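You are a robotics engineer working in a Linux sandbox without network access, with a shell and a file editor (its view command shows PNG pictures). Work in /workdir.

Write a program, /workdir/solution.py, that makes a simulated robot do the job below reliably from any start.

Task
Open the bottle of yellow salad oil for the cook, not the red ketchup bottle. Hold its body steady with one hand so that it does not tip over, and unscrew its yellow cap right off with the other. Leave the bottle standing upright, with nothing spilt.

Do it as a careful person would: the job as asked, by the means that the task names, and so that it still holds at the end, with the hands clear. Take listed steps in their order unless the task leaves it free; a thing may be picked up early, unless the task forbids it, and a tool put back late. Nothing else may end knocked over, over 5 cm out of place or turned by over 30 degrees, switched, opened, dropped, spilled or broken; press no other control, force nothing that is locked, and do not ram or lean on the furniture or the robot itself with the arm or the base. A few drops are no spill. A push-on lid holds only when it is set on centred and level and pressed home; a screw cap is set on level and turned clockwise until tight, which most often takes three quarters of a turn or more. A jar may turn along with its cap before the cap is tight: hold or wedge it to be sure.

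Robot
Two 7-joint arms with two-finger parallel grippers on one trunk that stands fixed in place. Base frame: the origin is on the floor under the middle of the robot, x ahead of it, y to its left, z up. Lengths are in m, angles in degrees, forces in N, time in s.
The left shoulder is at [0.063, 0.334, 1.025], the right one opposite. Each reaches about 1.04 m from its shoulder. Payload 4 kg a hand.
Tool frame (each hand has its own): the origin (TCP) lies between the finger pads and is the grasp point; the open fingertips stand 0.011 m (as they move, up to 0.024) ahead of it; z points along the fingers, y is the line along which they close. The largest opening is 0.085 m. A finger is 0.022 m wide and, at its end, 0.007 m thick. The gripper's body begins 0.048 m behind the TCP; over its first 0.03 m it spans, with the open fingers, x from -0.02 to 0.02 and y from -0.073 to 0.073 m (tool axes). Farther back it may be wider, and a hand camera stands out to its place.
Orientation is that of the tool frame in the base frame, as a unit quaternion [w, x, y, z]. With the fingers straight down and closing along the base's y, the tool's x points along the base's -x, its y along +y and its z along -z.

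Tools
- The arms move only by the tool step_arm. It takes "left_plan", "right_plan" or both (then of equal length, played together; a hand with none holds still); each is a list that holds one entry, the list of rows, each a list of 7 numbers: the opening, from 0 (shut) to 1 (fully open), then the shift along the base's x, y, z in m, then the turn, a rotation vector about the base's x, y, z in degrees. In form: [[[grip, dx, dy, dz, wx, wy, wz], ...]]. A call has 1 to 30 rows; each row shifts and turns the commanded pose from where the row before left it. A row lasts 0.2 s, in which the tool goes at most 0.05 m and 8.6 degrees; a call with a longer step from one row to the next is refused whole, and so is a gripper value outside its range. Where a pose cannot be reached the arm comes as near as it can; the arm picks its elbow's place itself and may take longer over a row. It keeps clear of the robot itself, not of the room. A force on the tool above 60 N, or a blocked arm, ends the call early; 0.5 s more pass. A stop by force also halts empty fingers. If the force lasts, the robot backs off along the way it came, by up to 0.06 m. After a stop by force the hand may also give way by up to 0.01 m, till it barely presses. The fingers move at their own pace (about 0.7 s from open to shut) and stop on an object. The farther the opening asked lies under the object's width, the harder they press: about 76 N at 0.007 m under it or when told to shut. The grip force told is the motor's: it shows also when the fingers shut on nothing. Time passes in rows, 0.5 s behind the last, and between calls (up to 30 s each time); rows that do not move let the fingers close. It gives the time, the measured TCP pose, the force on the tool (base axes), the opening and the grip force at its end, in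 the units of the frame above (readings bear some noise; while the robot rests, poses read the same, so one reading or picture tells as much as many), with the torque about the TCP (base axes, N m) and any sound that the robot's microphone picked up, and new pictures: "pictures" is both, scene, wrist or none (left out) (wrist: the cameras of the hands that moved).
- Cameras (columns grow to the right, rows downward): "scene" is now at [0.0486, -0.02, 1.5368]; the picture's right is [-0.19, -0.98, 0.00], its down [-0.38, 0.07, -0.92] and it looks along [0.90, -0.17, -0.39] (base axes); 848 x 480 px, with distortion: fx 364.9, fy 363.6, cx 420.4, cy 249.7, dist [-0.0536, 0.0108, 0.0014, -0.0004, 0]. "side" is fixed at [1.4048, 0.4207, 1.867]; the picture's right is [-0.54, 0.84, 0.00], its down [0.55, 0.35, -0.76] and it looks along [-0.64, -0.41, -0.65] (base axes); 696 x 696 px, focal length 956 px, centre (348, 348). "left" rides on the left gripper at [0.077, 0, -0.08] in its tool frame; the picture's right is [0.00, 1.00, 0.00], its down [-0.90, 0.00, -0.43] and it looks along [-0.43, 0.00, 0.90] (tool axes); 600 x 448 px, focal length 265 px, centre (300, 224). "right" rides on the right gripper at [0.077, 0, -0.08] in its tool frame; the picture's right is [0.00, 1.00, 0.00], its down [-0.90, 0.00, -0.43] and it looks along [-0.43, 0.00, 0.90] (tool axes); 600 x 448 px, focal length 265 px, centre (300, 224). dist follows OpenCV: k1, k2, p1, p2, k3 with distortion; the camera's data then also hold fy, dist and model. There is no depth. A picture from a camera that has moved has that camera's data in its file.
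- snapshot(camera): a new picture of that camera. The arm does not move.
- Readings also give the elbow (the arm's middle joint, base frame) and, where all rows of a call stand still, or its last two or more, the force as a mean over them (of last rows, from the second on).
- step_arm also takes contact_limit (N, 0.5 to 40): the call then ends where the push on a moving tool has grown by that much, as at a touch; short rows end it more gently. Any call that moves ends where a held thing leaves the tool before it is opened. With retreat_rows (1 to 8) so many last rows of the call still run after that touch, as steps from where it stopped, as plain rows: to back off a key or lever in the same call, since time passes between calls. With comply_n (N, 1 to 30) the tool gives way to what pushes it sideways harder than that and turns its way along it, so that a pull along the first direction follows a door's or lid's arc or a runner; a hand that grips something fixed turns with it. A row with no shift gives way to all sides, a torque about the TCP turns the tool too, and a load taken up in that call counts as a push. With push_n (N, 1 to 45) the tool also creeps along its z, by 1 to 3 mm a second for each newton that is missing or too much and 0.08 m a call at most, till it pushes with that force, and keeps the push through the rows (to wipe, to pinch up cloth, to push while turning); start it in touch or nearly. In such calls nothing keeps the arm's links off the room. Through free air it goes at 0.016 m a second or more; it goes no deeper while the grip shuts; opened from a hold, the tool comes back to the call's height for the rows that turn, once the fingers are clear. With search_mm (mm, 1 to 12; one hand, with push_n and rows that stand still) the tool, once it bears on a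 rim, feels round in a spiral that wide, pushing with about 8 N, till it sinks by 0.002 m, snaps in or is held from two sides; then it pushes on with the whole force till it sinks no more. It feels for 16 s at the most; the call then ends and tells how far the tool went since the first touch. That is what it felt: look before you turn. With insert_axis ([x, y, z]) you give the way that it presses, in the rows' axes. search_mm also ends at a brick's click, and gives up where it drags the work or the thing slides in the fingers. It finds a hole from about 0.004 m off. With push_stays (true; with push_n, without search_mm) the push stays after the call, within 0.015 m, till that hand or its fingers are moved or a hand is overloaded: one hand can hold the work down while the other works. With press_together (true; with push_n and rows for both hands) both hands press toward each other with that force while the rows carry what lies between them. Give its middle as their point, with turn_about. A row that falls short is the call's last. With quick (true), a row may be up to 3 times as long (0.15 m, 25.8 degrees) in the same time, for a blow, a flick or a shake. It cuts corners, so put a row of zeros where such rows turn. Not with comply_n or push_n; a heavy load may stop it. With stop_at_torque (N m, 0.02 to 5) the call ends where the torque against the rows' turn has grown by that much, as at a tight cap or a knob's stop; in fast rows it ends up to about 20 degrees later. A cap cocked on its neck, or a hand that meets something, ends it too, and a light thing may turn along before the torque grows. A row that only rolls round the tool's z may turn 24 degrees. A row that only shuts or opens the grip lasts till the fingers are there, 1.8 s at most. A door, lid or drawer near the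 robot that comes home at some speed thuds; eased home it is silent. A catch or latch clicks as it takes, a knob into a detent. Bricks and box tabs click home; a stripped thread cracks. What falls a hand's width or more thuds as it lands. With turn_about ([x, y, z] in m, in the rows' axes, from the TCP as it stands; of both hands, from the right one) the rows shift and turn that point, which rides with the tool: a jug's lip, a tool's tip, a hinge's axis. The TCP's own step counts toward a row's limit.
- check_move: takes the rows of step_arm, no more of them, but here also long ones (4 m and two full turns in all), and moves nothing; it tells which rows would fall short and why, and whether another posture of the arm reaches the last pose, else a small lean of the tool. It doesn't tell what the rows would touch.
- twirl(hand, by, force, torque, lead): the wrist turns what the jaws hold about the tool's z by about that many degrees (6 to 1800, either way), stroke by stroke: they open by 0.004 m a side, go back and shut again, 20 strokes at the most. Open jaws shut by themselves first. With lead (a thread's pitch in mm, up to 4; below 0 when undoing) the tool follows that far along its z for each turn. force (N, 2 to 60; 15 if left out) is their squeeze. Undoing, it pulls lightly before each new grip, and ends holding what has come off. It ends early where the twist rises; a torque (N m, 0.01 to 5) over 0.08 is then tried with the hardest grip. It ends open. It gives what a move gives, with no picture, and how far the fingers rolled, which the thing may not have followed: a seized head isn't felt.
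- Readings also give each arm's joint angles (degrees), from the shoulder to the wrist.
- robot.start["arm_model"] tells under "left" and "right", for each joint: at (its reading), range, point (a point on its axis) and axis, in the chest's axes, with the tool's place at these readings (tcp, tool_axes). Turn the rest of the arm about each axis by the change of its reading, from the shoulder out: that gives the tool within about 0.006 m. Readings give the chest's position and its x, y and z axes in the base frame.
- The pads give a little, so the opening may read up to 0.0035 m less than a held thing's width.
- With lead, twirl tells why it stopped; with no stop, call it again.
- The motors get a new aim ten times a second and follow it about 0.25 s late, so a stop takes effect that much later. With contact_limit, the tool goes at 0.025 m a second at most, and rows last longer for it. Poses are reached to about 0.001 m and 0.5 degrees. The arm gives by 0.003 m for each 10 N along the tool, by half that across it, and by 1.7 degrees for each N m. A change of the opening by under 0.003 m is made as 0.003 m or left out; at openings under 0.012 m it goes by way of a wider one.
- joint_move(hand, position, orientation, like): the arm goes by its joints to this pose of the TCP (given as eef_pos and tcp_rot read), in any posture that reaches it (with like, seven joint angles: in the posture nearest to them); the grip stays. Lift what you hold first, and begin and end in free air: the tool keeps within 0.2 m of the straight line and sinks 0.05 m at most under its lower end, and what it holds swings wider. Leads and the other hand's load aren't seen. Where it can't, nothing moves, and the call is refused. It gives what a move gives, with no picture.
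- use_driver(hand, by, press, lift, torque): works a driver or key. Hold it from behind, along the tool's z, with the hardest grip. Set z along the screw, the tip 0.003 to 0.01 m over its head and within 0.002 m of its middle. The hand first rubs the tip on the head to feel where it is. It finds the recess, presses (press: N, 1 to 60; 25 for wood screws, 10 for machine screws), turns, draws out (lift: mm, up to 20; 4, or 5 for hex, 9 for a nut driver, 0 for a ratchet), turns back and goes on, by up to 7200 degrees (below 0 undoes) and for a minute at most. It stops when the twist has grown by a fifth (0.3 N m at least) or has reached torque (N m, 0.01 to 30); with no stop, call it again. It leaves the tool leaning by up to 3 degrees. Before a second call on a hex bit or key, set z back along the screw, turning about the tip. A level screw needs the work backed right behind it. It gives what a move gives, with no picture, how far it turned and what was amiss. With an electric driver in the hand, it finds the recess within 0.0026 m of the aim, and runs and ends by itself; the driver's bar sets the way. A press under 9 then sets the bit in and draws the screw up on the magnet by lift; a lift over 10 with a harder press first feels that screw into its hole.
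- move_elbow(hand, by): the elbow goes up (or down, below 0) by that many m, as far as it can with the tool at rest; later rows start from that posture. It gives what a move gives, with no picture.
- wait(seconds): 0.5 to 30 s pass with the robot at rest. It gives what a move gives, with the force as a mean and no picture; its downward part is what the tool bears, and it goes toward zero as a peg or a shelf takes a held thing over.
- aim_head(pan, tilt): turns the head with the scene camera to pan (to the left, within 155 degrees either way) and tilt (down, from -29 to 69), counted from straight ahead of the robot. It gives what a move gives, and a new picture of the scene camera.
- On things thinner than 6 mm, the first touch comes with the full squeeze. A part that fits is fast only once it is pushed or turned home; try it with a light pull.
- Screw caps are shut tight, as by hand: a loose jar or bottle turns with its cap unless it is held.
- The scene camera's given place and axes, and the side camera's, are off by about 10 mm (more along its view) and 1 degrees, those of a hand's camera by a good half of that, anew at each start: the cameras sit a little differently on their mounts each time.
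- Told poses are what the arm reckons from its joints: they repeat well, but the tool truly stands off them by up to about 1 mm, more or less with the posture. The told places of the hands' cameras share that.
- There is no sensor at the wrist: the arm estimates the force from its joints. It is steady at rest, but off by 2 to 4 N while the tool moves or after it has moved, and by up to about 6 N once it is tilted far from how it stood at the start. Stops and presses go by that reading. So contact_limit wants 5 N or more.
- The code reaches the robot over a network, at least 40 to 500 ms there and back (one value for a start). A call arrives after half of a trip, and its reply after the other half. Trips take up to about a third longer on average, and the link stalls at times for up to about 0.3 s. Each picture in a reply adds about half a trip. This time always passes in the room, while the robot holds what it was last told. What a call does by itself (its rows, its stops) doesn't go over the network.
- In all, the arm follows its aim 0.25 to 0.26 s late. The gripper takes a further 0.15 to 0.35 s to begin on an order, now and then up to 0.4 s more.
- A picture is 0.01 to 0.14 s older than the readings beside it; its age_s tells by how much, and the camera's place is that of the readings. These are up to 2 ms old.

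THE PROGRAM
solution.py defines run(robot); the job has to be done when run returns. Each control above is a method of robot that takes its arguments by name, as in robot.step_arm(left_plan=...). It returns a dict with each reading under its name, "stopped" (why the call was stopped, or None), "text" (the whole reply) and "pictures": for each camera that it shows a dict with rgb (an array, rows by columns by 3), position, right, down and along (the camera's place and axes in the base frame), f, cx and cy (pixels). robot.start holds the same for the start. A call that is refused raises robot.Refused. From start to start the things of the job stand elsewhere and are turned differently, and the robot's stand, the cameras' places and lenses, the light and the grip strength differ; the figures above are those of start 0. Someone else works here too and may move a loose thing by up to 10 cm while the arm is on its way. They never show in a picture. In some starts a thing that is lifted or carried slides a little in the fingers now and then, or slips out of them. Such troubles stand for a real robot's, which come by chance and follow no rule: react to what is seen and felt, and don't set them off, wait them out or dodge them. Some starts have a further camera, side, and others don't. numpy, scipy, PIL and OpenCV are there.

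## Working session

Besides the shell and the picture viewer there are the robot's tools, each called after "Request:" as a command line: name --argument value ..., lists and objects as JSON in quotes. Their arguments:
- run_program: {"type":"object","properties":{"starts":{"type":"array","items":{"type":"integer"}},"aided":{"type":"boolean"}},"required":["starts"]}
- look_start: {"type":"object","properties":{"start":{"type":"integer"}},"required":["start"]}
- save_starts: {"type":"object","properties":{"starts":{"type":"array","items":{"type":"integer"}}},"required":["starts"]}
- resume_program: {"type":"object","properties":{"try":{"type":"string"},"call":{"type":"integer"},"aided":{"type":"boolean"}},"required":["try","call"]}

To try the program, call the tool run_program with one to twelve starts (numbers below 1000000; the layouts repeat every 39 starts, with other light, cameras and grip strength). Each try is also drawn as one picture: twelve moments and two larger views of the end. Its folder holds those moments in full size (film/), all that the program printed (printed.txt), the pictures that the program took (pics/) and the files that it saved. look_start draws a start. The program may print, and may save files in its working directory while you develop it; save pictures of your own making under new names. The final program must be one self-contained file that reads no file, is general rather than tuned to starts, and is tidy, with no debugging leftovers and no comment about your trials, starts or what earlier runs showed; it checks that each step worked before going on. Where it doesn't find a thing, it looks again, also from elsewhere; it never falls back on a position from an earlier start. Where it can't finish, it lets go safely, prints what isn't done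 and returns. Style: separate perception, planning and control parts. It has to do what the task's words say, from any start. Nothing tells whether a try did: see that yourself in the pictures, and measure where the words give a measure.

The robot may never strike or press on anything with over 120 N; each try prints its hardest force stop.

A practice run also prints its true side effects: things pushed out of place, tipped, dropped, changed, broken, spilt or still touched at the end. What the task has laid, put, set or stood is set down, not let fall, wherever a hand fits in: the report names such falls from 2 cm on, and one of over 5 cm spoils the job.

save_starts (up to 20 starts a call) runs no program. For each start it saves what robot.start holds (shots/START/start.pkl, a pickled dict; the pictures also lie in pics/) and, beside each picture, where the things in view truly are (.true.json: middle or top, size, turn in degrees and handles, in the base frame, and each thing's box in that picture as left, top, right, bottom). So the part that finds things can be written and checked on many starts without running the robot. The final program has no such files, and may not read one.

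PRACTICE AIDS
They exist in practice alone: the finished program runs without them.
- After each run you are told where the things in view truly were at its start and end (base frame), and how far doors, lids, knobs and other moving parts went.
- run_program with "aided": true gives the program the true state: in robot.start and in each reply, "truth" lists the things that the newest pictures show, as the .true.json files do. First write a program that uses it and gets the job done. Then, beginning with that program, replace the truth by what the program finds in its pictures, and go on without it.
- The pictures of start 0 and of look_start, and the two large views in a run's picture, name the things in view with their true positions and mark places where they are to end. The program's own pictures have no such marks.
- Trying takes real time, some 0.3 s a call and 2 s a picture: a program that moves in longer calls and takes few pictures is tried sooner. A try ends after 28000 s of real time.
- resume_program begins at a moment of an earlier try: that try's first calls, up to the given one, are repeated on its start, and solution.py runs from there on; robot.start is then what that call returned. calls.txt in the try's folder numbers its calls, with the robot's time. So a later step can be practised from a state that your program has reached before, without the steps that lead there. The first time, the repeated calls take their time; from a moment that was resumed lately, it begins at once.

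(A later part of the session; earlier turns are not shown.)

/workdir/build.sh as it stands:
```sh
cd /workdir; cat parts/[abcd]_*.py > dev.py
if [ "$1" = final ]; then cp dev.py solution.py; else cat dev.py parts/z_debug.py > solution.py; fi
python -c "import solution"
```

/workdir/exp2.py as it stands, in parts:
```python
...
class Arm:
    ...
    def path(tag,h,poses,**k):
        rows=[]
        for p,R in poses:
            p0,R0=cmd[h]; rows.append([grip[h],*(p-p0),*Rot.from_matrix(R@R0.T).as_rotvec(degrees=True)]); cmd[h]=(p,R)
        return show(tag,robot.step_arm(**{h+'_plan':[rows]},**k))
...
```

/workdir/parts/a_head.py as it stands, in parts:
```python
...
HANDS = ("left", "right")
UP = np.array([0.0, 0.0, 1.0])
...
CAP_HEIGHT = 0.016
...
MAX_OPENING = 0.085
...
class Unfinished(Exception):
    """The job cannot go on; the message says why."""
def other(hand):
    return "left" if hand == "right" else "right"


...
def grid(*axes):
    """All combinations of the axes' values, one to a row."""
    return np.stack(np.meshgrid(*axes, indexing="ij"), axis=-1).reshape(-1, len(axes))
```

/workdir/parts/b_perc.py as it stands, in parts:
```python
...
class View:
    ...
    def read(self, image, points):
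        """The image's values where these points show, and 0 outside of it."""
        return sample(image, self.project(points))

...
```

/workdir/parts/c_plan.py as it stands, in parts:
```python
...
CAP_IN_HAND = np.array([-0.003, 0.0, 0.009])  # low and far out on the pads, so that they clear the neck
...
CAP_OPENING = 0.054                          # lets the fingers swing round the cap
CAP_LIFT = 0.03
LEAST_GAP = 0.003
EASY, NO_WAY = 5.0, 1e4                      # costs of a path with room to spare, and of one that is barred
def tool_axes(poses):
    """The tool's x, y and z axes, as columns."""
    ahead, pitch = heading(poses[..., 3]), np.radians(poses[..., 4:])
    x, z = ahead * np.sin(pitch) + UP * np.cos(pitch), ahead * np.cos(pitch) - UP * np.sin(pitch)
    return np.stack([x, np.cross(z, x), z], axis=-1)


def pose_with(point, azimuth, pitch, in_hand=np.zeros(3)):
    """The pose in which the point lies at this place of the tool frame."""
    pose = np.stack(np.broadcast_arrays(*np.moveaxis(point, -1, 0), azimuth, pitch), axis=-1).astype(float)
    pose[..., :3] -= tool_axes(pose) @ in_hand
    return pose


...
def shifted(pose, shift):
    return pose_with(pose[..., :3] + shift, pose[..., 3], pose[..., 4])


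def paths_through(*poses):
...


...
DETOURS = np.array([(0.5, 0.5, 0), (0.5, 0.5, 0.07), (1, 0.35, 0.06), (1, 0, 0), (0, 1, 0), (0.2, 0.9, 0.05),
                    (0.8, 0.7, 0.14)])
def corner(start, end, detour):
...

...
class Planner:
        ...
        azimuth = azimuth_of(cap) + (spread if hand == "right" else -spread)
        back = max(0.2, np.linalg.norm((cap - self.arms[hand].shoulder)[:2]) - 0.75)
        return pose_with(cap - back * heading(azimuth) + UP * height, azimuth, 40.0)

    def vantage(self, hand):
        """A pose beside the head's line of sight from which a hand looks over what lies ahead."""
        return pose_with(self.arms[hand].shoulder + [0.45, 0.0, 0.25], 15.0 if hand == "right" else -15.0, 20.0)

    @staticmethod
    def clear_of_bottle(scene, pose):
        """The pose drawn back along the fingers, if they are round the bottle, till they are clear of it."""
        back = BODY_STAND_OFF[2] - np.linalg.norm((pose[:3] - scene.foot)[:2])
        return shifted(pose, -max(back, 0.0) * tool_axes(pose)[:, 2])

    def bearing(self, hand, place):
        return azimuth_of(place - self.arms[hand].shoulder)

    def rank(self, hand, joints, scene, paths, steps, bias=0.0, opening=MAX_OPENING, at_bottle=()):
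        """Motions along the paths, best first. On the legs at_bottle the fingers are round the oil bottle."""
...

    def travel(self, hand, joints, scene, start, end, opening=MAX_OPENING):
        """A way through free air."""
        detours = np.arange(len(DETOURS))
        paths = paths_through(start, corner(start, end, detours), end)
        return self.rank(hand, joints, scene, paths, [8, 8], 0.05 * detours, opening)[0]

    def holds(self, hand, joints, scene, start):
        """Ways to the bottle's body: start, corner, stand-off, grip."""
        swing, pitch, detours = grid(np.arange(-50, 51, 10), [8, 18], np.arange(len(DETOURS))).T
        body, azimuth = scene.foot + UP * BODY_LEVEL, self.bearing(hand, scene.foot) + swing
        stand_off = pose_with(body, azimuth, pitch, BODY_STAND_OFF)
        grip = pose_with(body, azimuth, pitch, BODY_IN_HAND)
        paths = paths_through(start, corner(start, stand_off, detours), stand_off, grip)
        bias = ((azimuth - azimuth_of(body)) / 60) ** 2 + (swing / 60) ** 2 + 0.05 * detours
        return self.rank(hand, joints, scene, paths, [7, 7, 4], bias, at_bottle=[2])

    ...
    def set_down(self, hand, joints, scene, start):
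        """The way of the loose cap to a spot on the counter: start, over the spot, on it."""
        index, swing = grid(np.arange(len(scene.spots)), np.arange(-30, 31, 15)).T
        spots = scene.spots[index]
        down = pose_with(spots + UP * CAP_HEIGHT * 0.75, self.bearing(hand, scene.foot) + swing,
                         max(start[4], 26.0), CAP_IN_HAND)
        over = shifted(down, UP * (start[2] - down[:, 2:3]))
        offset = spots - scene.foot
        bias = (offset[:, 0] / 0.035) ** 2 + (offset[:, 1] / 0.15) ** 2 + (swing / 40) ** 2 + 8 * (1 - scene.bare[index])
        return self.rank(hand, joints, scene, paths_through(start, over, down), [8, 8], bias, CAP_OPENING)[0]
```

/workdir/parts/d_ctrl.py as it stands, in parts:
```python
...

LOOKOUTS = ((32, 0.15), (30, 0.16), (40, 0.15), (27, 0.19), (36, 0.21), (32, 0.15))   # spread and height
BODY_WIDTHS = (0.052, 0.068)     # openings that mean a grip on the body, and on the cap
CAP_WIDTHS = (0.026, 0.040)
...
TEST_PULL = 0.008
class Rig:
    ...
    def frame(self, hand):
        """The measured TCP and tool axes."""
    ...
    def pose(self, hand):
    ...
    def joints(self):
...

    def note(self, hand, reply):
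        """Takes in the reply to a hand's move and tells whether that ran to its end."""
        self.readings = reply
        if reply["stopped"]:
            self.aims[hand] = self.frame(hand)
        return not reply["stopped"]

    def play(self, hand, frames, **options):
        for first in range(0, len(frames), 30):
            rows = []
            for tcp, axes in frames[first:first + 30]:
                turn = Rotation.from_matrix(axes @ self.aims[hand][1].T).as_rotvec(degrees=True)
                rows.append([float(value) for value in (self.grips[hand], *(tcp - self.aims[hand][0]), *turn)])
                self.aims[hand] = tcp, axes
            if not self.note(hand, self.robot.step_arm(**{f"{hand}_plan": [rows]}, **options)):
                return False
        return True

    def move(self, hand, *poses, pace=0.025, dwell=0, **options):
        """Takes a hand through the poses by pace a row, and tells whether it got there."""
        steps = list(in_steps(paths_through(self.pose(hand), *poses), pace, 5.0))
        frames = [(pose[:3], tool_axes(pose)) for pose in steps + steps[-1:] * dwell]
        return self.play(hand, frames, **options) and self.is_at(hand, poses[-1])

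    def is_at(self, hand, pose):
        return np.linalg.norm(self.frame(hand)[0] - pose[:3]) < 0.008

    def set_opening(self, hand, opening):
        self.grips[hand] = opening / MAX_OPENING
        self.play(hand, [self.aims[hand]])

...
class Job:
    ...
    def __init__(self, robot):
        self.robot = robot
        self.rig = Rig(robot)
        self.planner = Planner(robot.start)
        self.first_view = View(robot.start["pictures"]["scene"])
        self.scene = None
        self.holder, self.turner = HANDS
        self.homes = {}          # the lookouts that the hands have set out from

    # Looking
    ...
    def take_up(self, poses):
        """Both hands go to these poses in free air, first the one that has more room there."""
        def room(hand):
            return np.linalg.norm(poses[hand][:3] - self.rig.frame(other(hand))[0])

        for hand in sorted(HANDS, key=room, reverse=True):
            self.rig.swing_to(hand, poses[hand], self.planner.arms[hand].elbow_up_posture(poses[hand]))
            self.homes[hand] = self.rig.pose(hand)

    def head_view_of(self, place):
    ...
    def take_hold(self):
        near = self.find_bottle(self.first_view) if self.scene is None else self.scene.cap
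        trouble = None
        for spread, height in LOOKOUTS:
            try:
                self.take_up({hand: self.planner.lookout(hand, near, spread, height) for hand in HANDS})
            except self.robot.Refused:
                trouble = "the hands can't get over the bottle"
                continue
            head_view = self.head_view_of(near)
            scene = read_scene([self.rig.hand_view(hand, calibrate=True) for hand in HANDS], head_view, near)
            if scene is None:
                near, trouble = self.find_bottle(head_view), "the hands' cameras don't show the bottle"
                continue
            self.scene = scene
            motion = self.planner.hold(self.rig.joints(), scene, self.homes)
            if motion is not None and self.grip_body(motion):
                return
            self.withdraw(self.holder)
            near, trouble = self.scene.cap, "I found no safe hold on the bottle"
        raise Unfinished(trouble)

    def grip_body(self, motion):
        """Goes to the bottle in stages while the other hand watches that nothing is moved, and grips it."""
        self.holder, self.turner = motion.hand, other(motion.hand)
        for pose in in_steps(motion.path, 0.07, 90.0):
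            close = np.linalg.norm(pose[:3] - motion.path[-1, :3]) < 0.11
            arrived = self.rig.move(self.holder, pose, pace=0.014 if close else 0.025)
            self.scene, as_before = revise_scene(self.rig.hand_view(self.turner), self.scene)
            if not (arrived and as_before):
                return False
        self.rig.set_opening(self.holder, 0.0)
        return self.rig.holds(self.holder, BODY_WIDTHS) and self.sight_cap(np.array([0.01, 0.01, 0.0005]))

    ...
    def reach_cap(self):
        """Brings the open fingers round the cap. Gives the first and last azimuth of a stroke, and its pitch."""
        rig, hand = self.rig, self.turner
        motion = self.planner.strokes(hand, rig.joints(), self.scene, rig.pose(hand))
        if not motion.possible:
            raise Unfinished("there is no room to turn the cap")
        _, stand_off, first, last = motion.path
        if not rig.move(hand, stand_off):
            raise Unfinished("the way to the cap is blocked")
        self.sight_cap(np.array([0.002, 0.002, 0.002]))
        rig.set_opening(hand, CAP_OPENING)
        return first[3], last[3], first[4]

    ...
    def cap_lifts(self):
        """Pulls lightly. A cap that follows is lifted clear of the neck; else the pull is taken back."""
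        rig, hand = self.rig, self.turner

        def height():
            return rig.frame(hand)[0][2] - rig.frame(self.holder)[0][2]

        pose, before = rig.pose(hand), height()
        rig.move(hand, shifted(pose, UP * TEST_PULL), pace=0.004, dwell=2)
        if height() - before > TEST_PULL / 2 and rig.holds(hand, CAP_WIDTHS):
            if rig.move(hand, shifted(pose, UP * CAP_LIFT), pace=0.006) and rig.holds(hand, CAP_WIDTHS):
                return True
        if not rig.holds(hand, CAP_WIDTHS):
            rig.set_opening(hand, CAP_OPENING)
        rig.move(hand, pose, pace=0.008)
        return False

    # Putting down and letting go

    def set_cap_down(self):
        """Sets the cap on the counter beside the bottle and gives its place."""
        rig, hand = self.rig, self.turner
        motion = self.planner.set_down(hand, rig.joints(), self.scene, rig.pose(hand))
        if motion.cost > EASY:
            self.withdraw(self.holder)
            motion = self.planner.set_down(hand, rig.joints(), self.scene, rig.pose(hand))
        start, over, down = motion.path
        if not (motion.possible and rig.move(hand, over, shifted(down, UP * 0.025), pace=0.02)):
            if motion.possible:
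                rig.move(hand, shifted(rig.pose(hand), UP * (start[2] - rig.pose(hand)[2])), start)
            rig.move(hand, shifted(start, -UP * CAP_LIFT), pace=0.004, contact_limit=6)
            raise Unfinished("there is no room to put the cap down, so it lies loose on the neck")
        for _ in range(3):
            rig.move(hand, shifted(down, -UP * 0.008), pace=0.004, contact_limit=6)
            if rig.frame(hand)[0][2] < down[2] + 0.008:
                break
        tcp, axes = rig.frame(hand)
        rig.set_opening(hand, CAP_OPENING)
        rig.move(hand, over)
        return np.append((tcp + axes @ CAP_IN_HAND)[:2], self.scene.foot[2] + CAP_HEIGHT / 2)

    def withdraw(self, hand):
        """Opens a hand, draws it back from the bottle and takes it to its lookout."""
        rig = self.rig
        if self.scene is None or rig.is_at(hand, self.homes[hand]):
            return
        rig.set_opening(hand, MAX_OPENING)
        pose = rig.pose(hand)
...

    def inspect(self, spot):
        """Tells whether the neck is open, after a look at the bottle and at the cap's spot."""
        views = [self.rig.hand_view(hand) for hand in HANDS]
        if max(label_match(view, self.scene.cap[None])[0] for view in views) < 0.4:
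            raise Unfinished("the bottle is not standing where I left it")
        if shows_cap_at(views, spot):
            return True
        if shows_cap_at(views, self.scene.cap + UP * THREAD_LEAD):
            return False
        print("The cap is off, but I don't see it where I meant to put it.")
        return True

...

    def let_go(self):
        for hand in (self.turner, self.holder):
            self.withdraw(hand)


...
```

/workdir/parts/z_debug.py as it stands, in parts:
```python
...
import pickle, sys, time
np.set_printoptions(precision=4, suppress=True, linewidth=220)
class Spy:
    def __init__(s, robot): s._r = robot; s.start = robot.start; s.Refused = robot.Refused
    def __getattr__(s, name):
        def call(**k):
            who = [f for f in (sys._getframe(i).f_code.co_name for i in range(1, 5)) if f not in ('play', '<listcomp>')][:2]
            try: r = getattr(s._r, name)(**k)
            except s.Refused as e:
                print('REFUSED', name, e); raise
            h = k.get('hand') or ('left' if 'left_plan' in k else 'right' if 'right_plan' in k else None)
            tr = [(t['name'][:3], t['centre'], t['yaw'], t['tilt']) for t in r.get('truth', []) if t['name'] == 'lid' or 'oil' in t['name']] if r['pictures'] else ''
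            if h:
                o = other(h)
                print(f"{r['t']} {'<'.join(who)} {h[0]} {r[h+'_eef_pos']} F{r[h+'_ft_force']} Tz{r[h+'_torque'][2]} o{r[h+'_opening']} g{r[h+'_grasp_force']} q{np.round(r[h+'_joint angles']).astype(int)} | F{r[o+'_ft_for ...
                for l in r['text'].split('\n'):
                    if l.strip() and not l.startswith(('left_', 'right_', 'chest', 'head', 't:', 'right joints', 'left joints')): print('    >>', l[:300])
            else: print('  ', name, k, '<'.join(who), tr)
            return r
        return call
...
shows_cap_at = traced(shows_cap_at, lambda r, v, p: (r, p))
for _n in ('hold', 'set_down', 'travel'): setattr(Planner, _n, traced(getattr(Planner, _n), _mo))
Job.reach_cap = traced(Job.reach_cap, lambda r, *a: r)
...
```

```bash
cd /workdir && python - <<'E'
s=open('parts/z_debug.py').read()
s=s.replace("print(","log(").replace("np.set_logoptions","np.set_printoptions")
s=s.replace("class Spy:","""def log(*a):
    line = ' '.join(str(x) for x in a).replace('array', '').replace('np.float64', '')
    with open('log.txt', 'a') as f: f.write(line + '\\n')
    if ('>>' in line and 'as much as was asked' not in line) or 'CHANGED' in line or 'REFUSED' in line or ('##' in line and ' None ' in line) or '(False' in line: print(line[:170])
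class Spy:""")
s=s.replace("range(1, 5)) if f not in ('play', '<listcomp>')][:2]","range(1, 7)) if f not in ('call', 'play', '<listcomp>', 'move', 'hand_view', 'g')][:2]")
open('parts/z_debug.py','w').write(s)
E
sh build.sh
```

```text
(no output)
```

Request:
run_program --starts '[79,80,81,83,84,86,88,89,90,91,92,93]'

```text
start 79: the program ran to its end; ended at 133 s after 67 calls; force stops 0; side effects: none; picture: runs/008_start79/film.png
truly, at the start (base frame, m): salad oil bottle middle [0.913, -0.213, 0.979], turned -85.0 degrees
truly, at the end (base frame, m): salad oil bottle middle [0.914, -0.215, 0.979], turned -86.0 degrees; lid middle [0.953, 0.117, 1.073], turned -87.0 degrees; ketchup bottle middle [0.953, 0.117, 0.979], turned -87.0 degrees; lid middle [0.911, -0.062, 0.888], turned -136.0 degrees; clear round tub middle [0.906, -0.446, 0.946], turned -87.0 degrees
The oil bottle stands open.

start 80: the program ran to its end; ended at 160 s after 85 calls; force stops 0; side effects: none; picture: runs/008_start80/film.png
truly, at the start (base frame, m): salad oil bottle middle [0.903, 0.035, 0.979], turned 171.0 degrees
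truly, at the end (base frame, m): salad oil bottle middle [0.904, 0.036, 0.979], turned 170.0 degrees; lid middle [0.869, 0.139, 1.073], turned -94.0 degrees; ketchup bottle middle [0.869, 0.139, 0.979], turned -94.0 degrees; lid middle [0.904, -0.064, 0.888], turned 84.0 degrees
The oil bottle stands open.

start 81: the program ran to its end; ended at 133 s after 79 calls; force stops 0; side effects: none; picture: runs/008_start81/film.png
truly, at the start (base frame, m): salad oil bottle middle [0.84, 0.228, 0.979], turned 72.0 degrees
truly, at the end (base frame, m): salad oil bottle middle [0.841, 0.228, 0.979], turned 71.0 degrees; lid middle [0.851, 0.329, 1.073], turned -86.0 degrees; lid middle [0.841, 0.228, 1.077], turned 1.0 degrees; ketchup bottle middle [0.851, 0.329, 0.979], turned -86.0 degrees
    >> right hand out of reach, approached as far as the arm can: row 17 (row 17: the arm would meet the other arm; short by 0.006 m and 0.0 degrees)
The oil bottle is not opened as asked: the right hand is blocked on its way back.
    >> left hand out of reach, approached as far as the arm can: row 1 (row 1: the arm would meet the other arm; short by 0.014 m and 0.0 degrees)

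start 83: the program ran to its end; ended at 122 s after 67 calls; force stops 0; side effects: none; picture: runs/008_start83/film.png
truly, at the start (base frame, m): salad oil bottle middle [0.723, -0.214, 0.979], turned -129.0 degrees; lid middle [0.723, -0.214, 1.073], turned -129.0 degrees
truly, at the end (base frame, m): salad oil bottle middle [0.723, -0.215, 0.979], turned -131.0 degrees; lid middle [0.723, -0.397, 0.888], turned 153.0 degrees; lid middle [0.957, 0.102, 1.073], turned -88.0 degrees
The oil bottle stands open.

start 84: the program ran to its end; ended at 137 s after 73 calls; force stops 0; side effects: none; picture: runs/008_start84/film.png
truly, at the start (base frame, m): salad oil bottle middle [0.904, -0.033, 0.979], turned 171.0 degrees
truly, at the end (base frame, m): salad oil bottle middle [0.904, -0.034, 0.979], turned 171.0 degrees; lid middle [0.903, -0.183, 0.888], turned 73.0 degrees
The oil bottle stands open.

start 86: the program ran to its end; ended at 129 s after 64 calls; force stops 0; side effects: none; picture: runs/008_start86/film.png
truly, at the start (base frame, m): salad oil bottle middle [0.949, 0.115, 0.979], turned -109.0 degrees
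truly, at the end (base frame, m): salad oil bottle middle [0.949, 0.115, 0.979], turned -108.0 degrees; lid middle [0.945, 0.117, 1.08], turned -166.0 degrees; lid middle [0.916, 0.396, 1.073], turned -86.0 degrees; ketchup bottle middle [0.916, 0.396, 0.979], turned -86.0 degrees
    >> right hand out of reach, approached as far as the arm can: row 17 (row 17: the arm would meet the other arm; short by 0.011 m and 1.0 degrees)
The oil bottle is not opened as asked: the right hand is blocked on its way back.

start 88: the program ran to its end; ended at 140 s after 73 calls; force stops 0; side effects: none; picture: runs/008_start88/film.png
truly, at the start (base frame, m): salad oil bottle middle [0.78, -0.184, 0.979], turned -123.0 degrees
truly, at the end (base frame, m): salad oil bottle middle [0.781, -0.186, 0.979], turned -126.0 degrees; lid middle [0.927, 0.11, 1.073], turned -90.0 degrees; lid middle [0.718, -0.329, 0.888], turned 149.0 degrees; ketchup bottle middle [0.927, 0.11, 0.979], turned -90.0 degrees
The oil bottle stands open.

start 89: the program ran to its end; ended at 127 s after 73 calls; force stops 0; side effects: none; picture: runs/008_start89/film.png
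truly, at the start (base frame, m): salad oil bottle middle [0.767, -0.297, 0.979], turned 78.0 degrees; lid middle [0.767, -0.297, 1.073], turned 78.0 degrees; lid middle [0.87, 0.086, 1.073], turned -97.0 degrees
truly, at the end (base frame, m): salad oil bottle middle [0.767, -0.299, 0.979], turned 74.0 degrees; lid middle [0.87, 0.086, 1.073], turned -97.0 degrees; ketchup bottle middle [0.87, 0.086, 0.979], turned -97.0 degrees; lid middle [0.767, -0.476, 0.888], turned -17.0 degrees
The oil bottle stands open.

start 90: the program ran to its end; ended at 145 s after 73 calls; force stops 0; side effects: none; picture: runs/008_start90/film.png
truly, at the start (base frame, m): salad oil bottle middle [0.785, -0.356, 0.979], turned 2.0 degrees
truly, at the end (base frame, m): salad oil bottle middle [0.786, -0.357, 0.979], turned 3.0 degrees; lid middle [0.743, -0.456, 0.888], turned -93.0 degrees; lid middle [0.967, 0.036, 1.073], turned -97.0 degrees
The oil bottle stands open.

start 91: the program ran to its end; ended at 138 s after 67 calls; force stops 0; side effects: none; picture: runs/008_start91/film.png
truly, at the start (base frame, m): salad oil bottle middle [0.807, -0.038, 0.979], turned 167.0 degrees
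truly, at the end (base frame, m): salad oil bottle middle [0.808, -0.038, 0.979], turned 167.0 degrees; lid middle [0.805, -0.189, 0.888], turned 98.0 degrees
The oil bottle stands open.

start 92: the program ran to its end; ended at 126 s after 73 calls; force stops 0; side effects: none; picture: runs/008_start92/film.png
truly, at the start (base frame, m): salad oil bottle middle [0.689, -0.072, 0.979], turned 84.0 degrees; lid middle [0.689, -0.072, 1.073], turned 84.0 degrees
truly, at the end (base frame, m): salad oil bottle middle [0.689, -0.072, 0.979], turned 83.0 degrees; lid middle [0.686, -0.252, 0.888], turned -7.0 degrees
The oil bottle stands open.

start 93: the program ran to its end; ended at 113 s after 67 calls; force stops 0; side effects: none; picture: runs/008_start93/film.png
truly, at the start (base frame, m): salad oil bottle middle [0.847, -0.066, 0.979], turned 107.0 degrees
truly, at the end (base frame, m): salad oil bottle middle [0.848, -0.068, 0.979], turned 107.0 degrees; lid middle [0.837, 0.233, 1.073], turned -90.0 degrees; ketchup bottle middle [0.837, 0.233, 0.979], turned -90.0 degrees; lid middle [0.848, -0.218, 0.888], turned 26.0 degrees
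The oil bottle stands open.
```

```bash
cd /workdir; for s in 81 86; do grep -E "## (hold|reach|read)" runs/008_start$s/log.txt; tail -n 24 runs/008_start$s/log.txt | cut -c1-220; echo; done
```

```text
  ## read_scene (([0.8424, 0.2287, 1.0702]), ([0.8524, 0.3287, 0.8772]), None) 1.7s
  ## hold ('right', 10.7, [[0.721, 0.127, 1.1, 36.163, 29.0], [0.757, 0.187, 0.968, 25.849, 18.0], [0.841, 0.228, 0.938, 25.849, 18.0]]) 1.2s
  ## reach_cap ((4.525672816516096), (40.52567281651609), (44.0)) 0.2s
97.9 cap_lifts<unscrew l [0.8372, 0.2255, 1.0807] F[0.8, -2.2, -3.3] Tz0.53 o0.0332 g80.4 q[ 31  56  37  32   7  70 -57] | F[-2.4, 2.6, 0.3] o0.0576 
99.4 set_opening<unscrew l [0.8371, 0.2256, 1.0804] F[1.2, 0.9, -1.0] Tz0.34 o0.0536 g0.1 q[ 31  56  37  32   7  70 -57] | F[-2.7, 2.2, -0.5] o0.0576 
101.7 unscrew<open_bottle l [0.8362, 0.2274, 1.0807] F[2.3, 0.6, -0.4] Tz0.04 o0.0536 g0.1 q[ 21  38  17  64   2  35 -17] | F[-3.1, 1.3, -1.0] o0.0576 
103.3 set_opening<unscrew l [0.8361, 0.2278, 1.081] F[1.4, 1.1, -0.8] Tz-0.01 o0.0328 g80.6 q[ 21  38  17  64   2  35 -17] | F[-2.9, 1.4, -1.0] o0.0576 
105.7 unscrew<open_bottle l [0.8367, 0.2252, 1.0815] F[0.7, -0.6, 1.6] Tz0.13 o0.0328 g80.7 q[ 31  56  39  31   6  71 -57] | F[-4.3, 1.8, -1.4] o0.0576 
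107.1 cap_lifts<unscrew l [0.8376, 0.2251, 1.0866] F[1.0, -1.5, -6.6] Tz0.2 o0.0328 g80.7 q[ 31  57  39  29   5  72 -56] | F[-1.7, 1.6, 2.3] o0.0576 
108.0 cap_lifts<unscrew l [0.8371, 0.226, 1.0816] F[2.9, -2.8, -2.8] Tz0.48 o0.0328 g81.0 q[ 31  56  39  31   5  71 -56] | F[-3.0, 2.2, -1.1] o0.0576 
109.5 set_opening<unscrew l [0.8369, 0.2259, 1.0808] F[2.0, 0.7, -1.4] Tz0.27 o0.0544 g0.0 q[ 31  56  39  31   6  71 -57] | F[-3.8, -0.2, -1.4] o0.0576 
111.9 unscrew<open_bottle l [0.8358, 0.2282, 1.0809] F[0.2, -1.3, -0.3] Tz0.29 o0.0544 g0.0 q[ 21  38  17  64   2  34 -17] | F[-3.4, -0.3, -1.6] o0.0576 
113.6 set_opening<unscrew l [0.8358, 0.228, 1.0814] F[0.5, -1.6, 0.0] Tz0.28 o0.0332 g81.2 q[ 21  38  17  64   2  34 -17] | F[-3.4, 0.2, -1.3] o0.0576 
115.9 unscrew<open_bottle l [0.8372, 0.2254, 1.0815] F[0.4, 0.7, 1.1] Tz0.01 o0.0332 g80.5 q[ 31  56  39  31   6  71 -57] | F[-4.1, 0.4, -1.4] o0.0576 
117.4 cap_lifts<unscrew l [0.8371, 0.2254, 1.0883] F[2.6, -0.7, -0.8] Tz0.38 o0.0332 g81.0 q[ 31  56  39  30   5  72 -56] | F[-3.3, -0.2, -1.4] o0.0576 
118.9 cap_lifts<unscrew l [0.8369, 0.2256, 1.1105] F[2.4, 0.8, -1.2] Tz0.06 o0.0332 g81.0 q[ 29  57  38  23   5  77 -55] | F[-2.9, -0.3, -1.7] o0.0576 
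  ## set_down ('left', 7.8, [[0.788, 0.408, 1.111, 7.507, 44.0], [0.788, 0.408, 0.898, 7.507, 44.0]]) 0.1s
120.3 set_opening<withdraw r [0.8406, 0.2276, 0.9384] F[-2.9, 0.3, -1.2] Tz-0.22 o0.0852 g0.1 q[ 48  69  22  49 -43  -8  19] | F[2.6, 0.8, -1.4] o0.0332 
122.7 withdraw<set_cap_down r [0.7553, 0.1867, 0.9688] F[-1.8, -0.4, -0.1] Tz-0.18 o0.0852 g0.0 q[ 47  54   9  77 -32 -24  17] | F[2.0, 0.2, -1.2] o0.0332 
  ## travel ('right', 10127.1, [[0.595, -0.003, 1.153, 42.351, 33.4], [0.685, 0.067, 1.232, 46.477, 40.0]]) 0.0s
126.8 withdraw<set_cap_down r [0.6516, 0.0402, 1.2015] F[-0.9, 0.6, -1.4] Tz-0.31 o0.0852 g0.0 q[  4  24 -33  74   0  35  16] | F[2.7, -0.9, -1.6] o0.0332 
    >> right hand out of reach, approached as far as the arm can: row 17 (row 17: the arm would meet the other arm; short by 0.006 m and 0.0 degrees)
128.4 set_opening<withdraw l [0.8369, 0.2256, 1.1108] F[2.7, -0.9, -1.6] Tz0.39 o0.0852 g0.0 q[ 29  57  38  23   5  77 -55] | F[-1.4, 0.5, -0.5] o0.0852 
129.3 withdraw<let_go l [0.8369, 0.2256, 1.1108] F[2.7, -0.8, -1.6] Tz0.38 o0.0852 g0.1 q[ 29  57  38  23   5  77 -55] | F[-1.4, 0.6, -0.5] o0.0852 
    >> left hand out of reach, approached as far as the arm can: row 1 (row 1: the arm would meet the other arm; short by 0.014 m and 0.0 degrees)
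  ## travel ('left', 15.7, [[0.632, 0.273, 1.178, -17.523, 44.0], [0.632, 0.273, 1.232, -17.523, 40.0]]) 0.0s
133.1 withdraw<let_go l [0.683, 0.3173, 1.1652] F[0.3, -0.4, -0.1] Tz-0.02 o0.0852 g0.0 q[-31  15 -29  89 -19  32  36] | F[-1.7, -0.2, -0.3] o0.0852 

  ## read_scene (([0.948 , 0.1138, 1.0737]), ([0.918 , 0.3938, 0.8807]), ([ 0.903 , -0.4512,  0.8807])) 1.7s
  ## hold ('right', 2.4, [[0.801, 0.04, 1.084, 23.087, 24.0], [0.85, 0.102, 0.955, 6.852, 8.0], [0.946, 0.114, 0.941, 6.852, 8.0]]) 1.2s
  ## reach_cap ((-43.851197220848775), (16.148802779151225), (30.0)) 0.2s
89.2 set_opening<unscrew l [0.9438, 0.1189, 1.0825] F[-0.3, 0.1, 1.6] Tz0.06 o0.0332 g65.7 q[  0  64 -12  22 -34  51  54] | F[2.8, 0.3, 2.0] o0.0604 
92.9 unscrew<open_bottle l [0.9419, 0.1119, 1.0832] F[1.2, -1.7, 0.1] Tz0.3 o0.0332 g65.8 q[ 35  66  59  24 -18  49 -41] | F[2.2, -0.5, 1.5] o0.0604 
94.5 cap_lifts<unscrew l [0.9425, 0.112, 1.0865] F[-1.1, -0.2, -7.2] Tz-0.07 o0.0332 g65.4 q[ 34  67  59  22 -18  51 -41] | F[3.1, 1.1, 5.4] o0.0604 
95.5 cap_lifts<unscrew l [0.9421, 0.1118, 1.0831] F[-0.8, -1.4, -2.8] Tz0.16 o0.0332 g65.6 q[ 34  66  59  24 -18  50 -41] | F[2.3, 1.0, 2.1] o0.0604 
97.0 set_opening<unscrew l [0.9421, 0.1116, 1.0825] F[-1.3, -0.8, -0.1] Tz0.25 o0.054 g0.1 q[ 35  66  59  24 -18  49 -41] | F[2.8, 0.8, 2.2] o0.0604 
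100.6 unscrew<open_bottle l [0.9434, 0.1187, 1.0838] F[-1.4, -0.4, 0.2] Tz0.36 o0.054 g0.1 q[  0  64 -11  21 -35  51  54] | F[2.1, 0.3, 1.8] o0.0604 
102.7 set_opening<unscrew l [0.9438, 0.119, 1.0834] F[-0.9, -0.2, 0.2] Tz0.33 o0.0332 g64.5 q[  0  64 -11  21 -35  51  54] | F[2.0, -0.8, 1.7] o0.0604 
106.3 unscrew<open_bottle l [0.9418, 0.1118, 1.0837] F[1.4, 0.5, 2.0] Tz-0.01 o0.0332 g63.9 q[ 35  66  60  25 -19  49 -40] | F[1.7, 0.8, 1.1] o0.0604 
107.9 cap_lifts<unscrew l [0.9423, 0.1121, 1.0914] F[0.6, 0.3, -0.4] Tz0.19 o0.0332 g63.7 q[ 34  66  60  23 -19  50 -40] | F[2.9, 0.3, 1.6] o0.0604 
109.7 cap_lifts<unscrew l [0.9414, 0.1125, 1.1135] F[0.8, -0.4, 0.2] Tz0.21 o0.0332 g63.8 q[ 32  66  59  16 -19  55 -40] | F[3.0, 0.3, 1.4] o0.0604 
  ## set_down ('left', 5.0, [[0.892, 0.292, 1.113, 16.184, 30.0], [0.892, 0.292, 0.9, 16.184, 30.0]]) 0.1s
111.2 set_opening<withdraw r [0.9453, 0.1135, 0.9412] F[3.0, 0.3, 1.5] Tz-0.09 o0.0852 g0.1 q[ 40  81  21  31 -86 -24  59] | F[0.9, -0.3, 0.4] o0.0332 
113.5 withdraw<set_cap_down r [0.8495, 0.1025, 0.9548] F[3.9, 0.7, 2.3] Tz-0.17 o0.0852 g0.0 q[ 52  68  29  65 -60 -29  22] | F[1.3, -0.4, 0.4] o0.0332 
  ## travel ('right', 10066.2, [[0.706, -0.06, 1.045, 39.321, 19.2], [0.752, -0.022, 1.214, 39.321, 40.0]]) 0.0s
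118.5 withdraw<set_cap_down r [0.7435, -0.0285, 1.1828] F[2.5, 0.8, 2.6] Tz0.01 o0.0852 g0.1 q[-16  48 -81  66  61  47 -14] | F[0.9, 0.1, 1.0] o0.0332 
    >> right hand out of reach, approached as far as the arm can: row 17 (row 17: the arm would meet the other arm; short by 0.011 m and 1.0 degrees)
120.3 set_opening<withdraw l [0.9414, 0.1123, 1.1133] F[0.8, 0.2, 1.1] Tz0.08 o0.0852 g0.1 q[ 32  66  59  16 -19  55 -40] | F[3.0, 0.6, 2.5] o0.0852 
122.5 withdraw<let_go l [0.8634, 0.09, 1.1607] F[-1.5, -1.8, -0.1] Tz0.29 o0.0852 g0.0 q[ 47  55  63  40 -17  49 -36] | F[3.0, 0.9, 2.6] o0.0852 
  ## travel ('left', 0.6, [[0.687, 0.227, 1.179, -24.679, 33.5], [0.742, 0.202, 1.214, -24.679, 40.0]]) 0.0s
125.9 withdraw<let_go l [0.7415, 0.202, 1.214] F[-2.0, 0.3, -0.3] Tz0.13 o0.0852 g0.2 q[  2  22  -2  69 -22  44  31] | F[2.4, 1.8, 2.1] o0.0852 
127.0 set_opening<withdraw r [0.7433, -0.0282, 1.1827] F[2.4, 1.2, 2.2] Tz0.0 o0.0852 g0.1 q[-16  48 -81  66  61  47 -14] | F[-1.6, -0.1, -1.5] o0.0852 
128.0 withdraw<let_go r [0.7433, -0.0282, 1.1828] F[2.5, 1.3, 2.2] Tz-0.01 o0.0852 g0.2 q[-16  48 -81  66  61  47 -14] | F[-1.5, -0.1, -1.3] o0.0852 
  ## travel ('right', 4.7, [[0.752, -0.022, 1.214, 39.321, 40.0], [0.752, -0.022, 1.214, 39.321, 40.0]]) 0.0s
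129.2 withdraw<let_go r [0.7433, -0.0282, 1.1828] F[2.5, 1.3, 2.2] Tz0.01 o0.0852 g0.0 q[-16  48 -81  66  61  47 -14] | F[-1.5, 0.0, -1.5] o0.0852 
```

View /workdir/runs/008_start81/film.png

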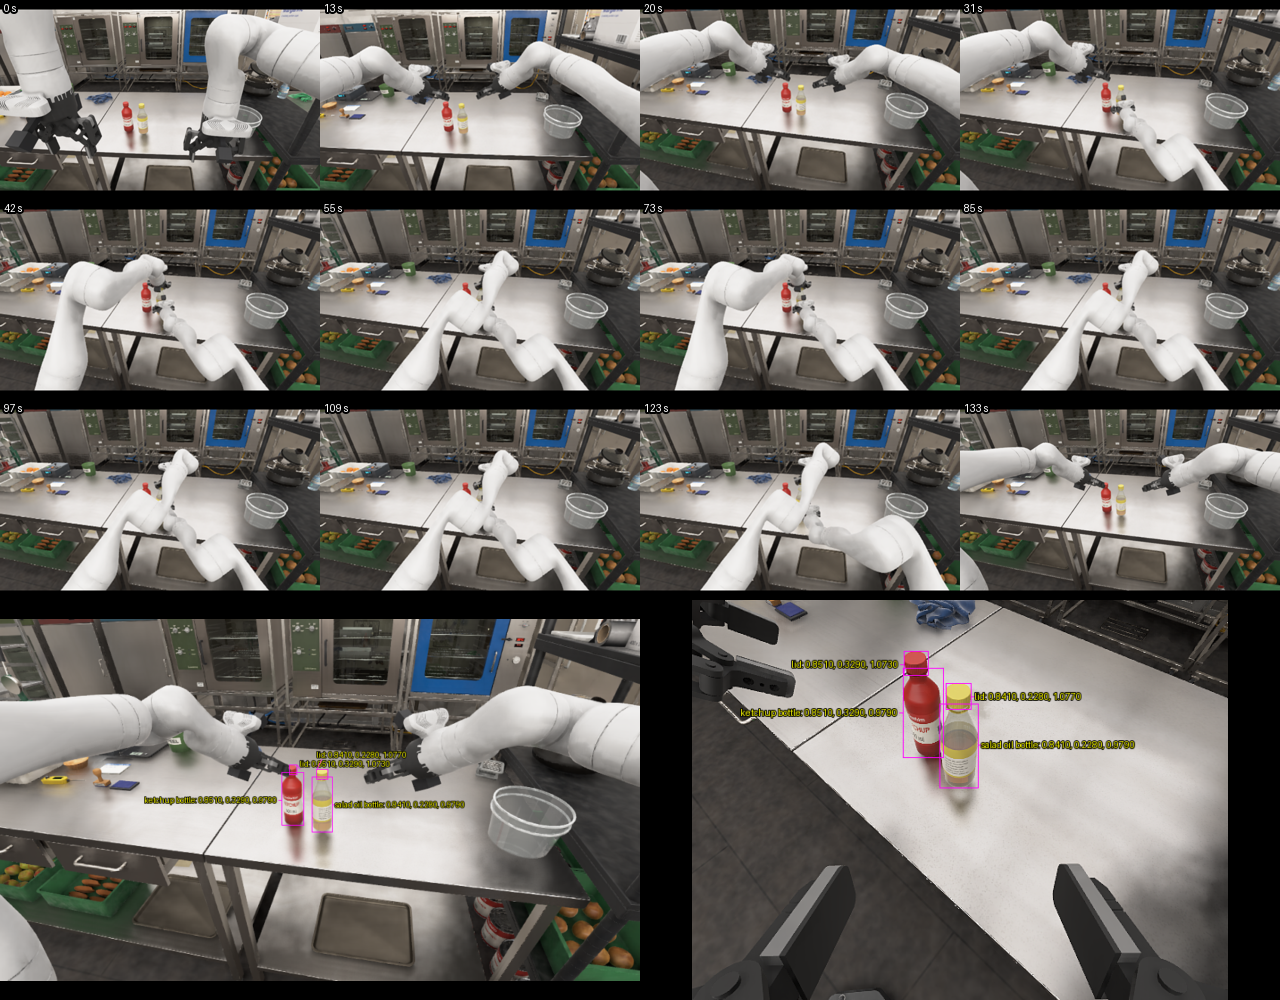

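```bash
cd /workdir && python - <<'E'
s=open('parts/c_plan.py').read()
def sub(s,a,b,new):
    i=s.index(a); j=s.index(b,i) if b else len(s); return s[:i]+new+s[j:]
s=sub(s,'    def vantage','    @staticmethod','''    def vantage(self, hand):
        """A pose near the robot, beside the head's line of sight, from which a hand looks over what lies ahead."""
        place = self.arms[hand].shoulder * [1, 0.75, 1] + [0.4, 0.0, 0.23]
        return pose_with(place, 10.0 if hand == "right" else -10.0, 32.0)

''')
s=sub(s,'    def travel','    def holds','''    def retreat(self, hand, joints, scene, start):
        """The way back to the lookout, or nearer to the robot if the other arm is there: start, corner, end."""
        share, detours = grid([0.0, 0.3, 0.6, 1.0], np.arange(len(DETOURS))).T
        lookout = self.lookout(hand, scene.cap, *LOOKOUTS[0])
        ends = lookout + share[:, None] * (self.vantage(hand) - lookout)
        paths = paths_through(start, corner(start, ends, detours.astype(int)), ends)
        return self.rank(hand, joints, scene, paths, [8, 8], share + 0.05 * detours)[0]

''')
s=s.replace("LEAST_GAP = ","LOOKOUTS = ((32, 0.15), (30, 0.16), (40, 0.15), (28, 0.19), (36, 0.21), (32, 0.15))   # spread and height\nLEAST_GAP = ",1)
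s=s.replace('''        bias = (offset[:, 0] / 0.035) ** 2 + (offset[:, 1] / 0.15) ** 2 + (swing / 40) ** 2 + 8 * (1 - scene.bare[index])
''','''        bias = (offset[:, 0] / 0.035) ** 2 + (offset[:, 1] / 0.15) ** 2 + (swing / 40) ** 2
        # Dark ground on the robot's side of the bottle is likely to be the floor beyond the counter's edge.
        bias += np.where(offset[:, 0] < -0.01, 50, 8) * (1 - scene.bare[index])
''')
open('parts/c_plan.py','w').write(s)

s=open('parts/d_ctrl.py').read()
s=sub(s,'LOOKOUTS = ','BODY_WIDTHS','')
s=sub(s,'    def note','    def play','''    def note(self, hand, reply):
        """Takes in the reply to a hand's move and tells whether that ran to its end."""
        self.readings = reply
        cut_short = (reply["stopped"] or "out of reach" in reply["text"]
                     or np.linalg.norm(self.frame(hand)[0] - self.aims[hand][0]) > 0.015)
        if cut_short:
            self.aims[hand] = self.frame(hand)
        return not cut_short

''')
s=sub(s,'        return self.play(hand, frames, **options) and','    def set_opening','''        return self.play(hand, frames, **options)

''')
s=s.replace("        self.homes = {}          # the lookouts that the hands have set out from\n","        self.reaching = set()    # the hands that are down among the things\n")
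s=s.replace("            self.homes[hand] = self.rig.pose(hand)\n","")
s=s.replace("scene, self.homes)","scene, {hand: self.rig.pose(hand) for hand in HANDS})")
s=s.replace("other(motion.hand)\n","other(motion.hand)\n        self.reaching.add(self.holder)\n")
s=s.replace("        if not rig.move(hand, stand_off):","        self.reaching.add(hand)\n        if not rig.move(hand, stand_off):")
s=sub(s,'        pose, before = rig.pose(hand), height()','    def inspect','''        pose, before = rig.pose(hand), height()
        for lift in (TEST_PULL, CAP_LIFT):
            rig.move(hand, shifted(pose, UP * lift), pace=0.005, dwell=2)
            if not rig.holds(hand, CAP_WIDTHS):
                rig.set_opening(hand, CAP_OPENING)
            elif height() - before > 0.6 * lift:
                continue
            rig.move(hand, pose, pace=0.008)
            return False
        return True

    # Putting down and letting go

    def set_cap_down(self):
        """Sets the cap on the counter beside the bottle and gives its place."""
        rig, hand = self.rig, self.turner
        over_neck = rig.pose(hand)
        for _ in range(3):
            motion = self.planner.set_down(hand, rig.joints(), self.scene, rig.pose(hand))
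            if motion.cost > EASY and self.holder in self.reaching:
                self.withdraw(self.holder)
                motion = self.planner.set_down(hand, rig.joints(), self.scene, rig.pose(hand))
            if not motion.possible:
                break
            _, over, down = motion.path
            spot = np.append((down[:3] + tool_axes(down) @ CAP_IN_HAND)[:2], self.scene.foot[2])
            if rig.move(hand, over, shifted(down, UP * 0.025), pace=0.02) and self.touch_down(down):
                rig.set_opening(hand, CAP_OPENING)
                rig.move(hand, over)
                return spot + UP * CAP_HEIGHT / 2
            rig.move(hand, shifted(rig.pose(hand), UP * (over[2] - rig.pose(hand)[2])))
            others = np.linalg.norm(self.scene.spots - spot, axis=1) > 0.035
            self.scene = replace(self.scene, spots=self.scene.spots[others], bare=self.scene.bare[others])
            self.withdraw(self.holder)
        rig.move(hand, over_neck)
        rig.move(hand, shifted(over_neck, -UP * CAP_LIFT), pace=0.004, contact_limit=TOUCH)
        raise Unfinished("there is no room to put the cap down, so it lies loose on the neck")

    def touch_down(self, down):
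        """Lowers the turning hand till it feels the counter, and tells whether it did."""
        for _ in range(4):
            self.rig.move(self.turner, shifted(down, -UP * 0.015), pace=0.004, contact_limit=TOUCH)
            if self.rig.frame(self.turner)[0][2] < down[2] + 0.014:
                return bool(self.rig.readings["stopped"])
        return False

    def withdraw(self, hand):
        """Opens a hand, draws it back from the bottle and takes it up into free air."""
        rig = self.rig
        if hand not in self.reaching:
            return
        rig.set_opening(hand, MAX_OPENING)
        for _ in range(3):
            if rig.move(hand, self.planner.clear_of_bottle(self.scene, rig.pose(hand)), pace=0.014):
                motion = self.planner.retreat(hand, rig.joints(), self.scene, rig.pose(hand))
                if rig.move(hand, *motion.path[1:]):
                    self.reaching.remove(hand)
                    return

    def let_go(self):
        """Withdraws both hands; the holding one may have been in the turning one's way."""
        for hand in (self.turner, self.holder, self.turner):
            self.withdraw(hand)
        if self.reaching:
            raise Unfinished("a hand is blocked on its way back")

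''')
s=sub(s,'''
    def let_go(self):
        for''','''

def run''','')
open('parts/d_ctrl.py','w').write(s)
s=open('parts/z_debug.py').read()
s=s.replace("'travel'","'retreat'").replace("| F{r[o+'_ft_force']}","| z{r[o+'_eef_pos'][2]} F{r[o+'_ft_force']}")
open('parts/z_debug.py','w').write(s)
E
sh build.sh; tail -50 parts/d_ctrl.py
```

```text
        rig = self.rig
        if hand not in self.reaching:
            return
        rig.set_opening(hand, MAX_OPENING)
        for _ in range(3):
            if rig.move(hand, self.planner.clear_of_bottle(self.scene, rig.pose(hand)), pace=0.014):
                motion = self.planner.retreat(hand, rig.joints(), self.scene, rig.pose(hand))
                if rig.move(hand, *motion.path[1:]):
                    self.reaching.remove(hand)
                    return

    def let_go(self):
        """Withdraws both hands; the holding one may have been in the turning one's way."""
        for hand in (self.turner, self.holder, self.turner):
            self.withdraw(hand)
        if self.reaching:
            raise Unfinished("a hand is blocked on its way back")

    def inspect(self, spot):
        """Tells whether the neck is open, after a look at the bottle and at the cap's spot."""
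        views = [self.rig.hand_view(hand) for hand in HANDS]
        if max(label_match(view, self.scene.cap[None])[0] for view in views) < 0.4:
            raise Unfinished("the bottle is not standing where I left it")
        if shows_cap_at(views, spot):
            return True
        if shows_cap_at(views, self.scene.cap + UP * THREAD_LEAD):
            return False
        print("The cap is off, but I don't see it where I meant to put it.")
        return True

    def open_bottle(self):
        for _ in range(3):
            self.take_hold()
            self.unscrew()
            spot = self.set_cap_down()
            self.let_go()
            if self.inspect(spot):
                return
        raise Unfinished("the cap is still on the neck")


def run(robot):
    job = Job(robot)
    try:
        job.open_bottle()
        print("The oil bottle stands open.")
    except (Unfinished, robot.Refused) as trouble:
        print(f"The oil bottle is not opened as asked: {trouble}.")
        with suppress(Unfinished, robot.Refused):
            job.let_go()
```

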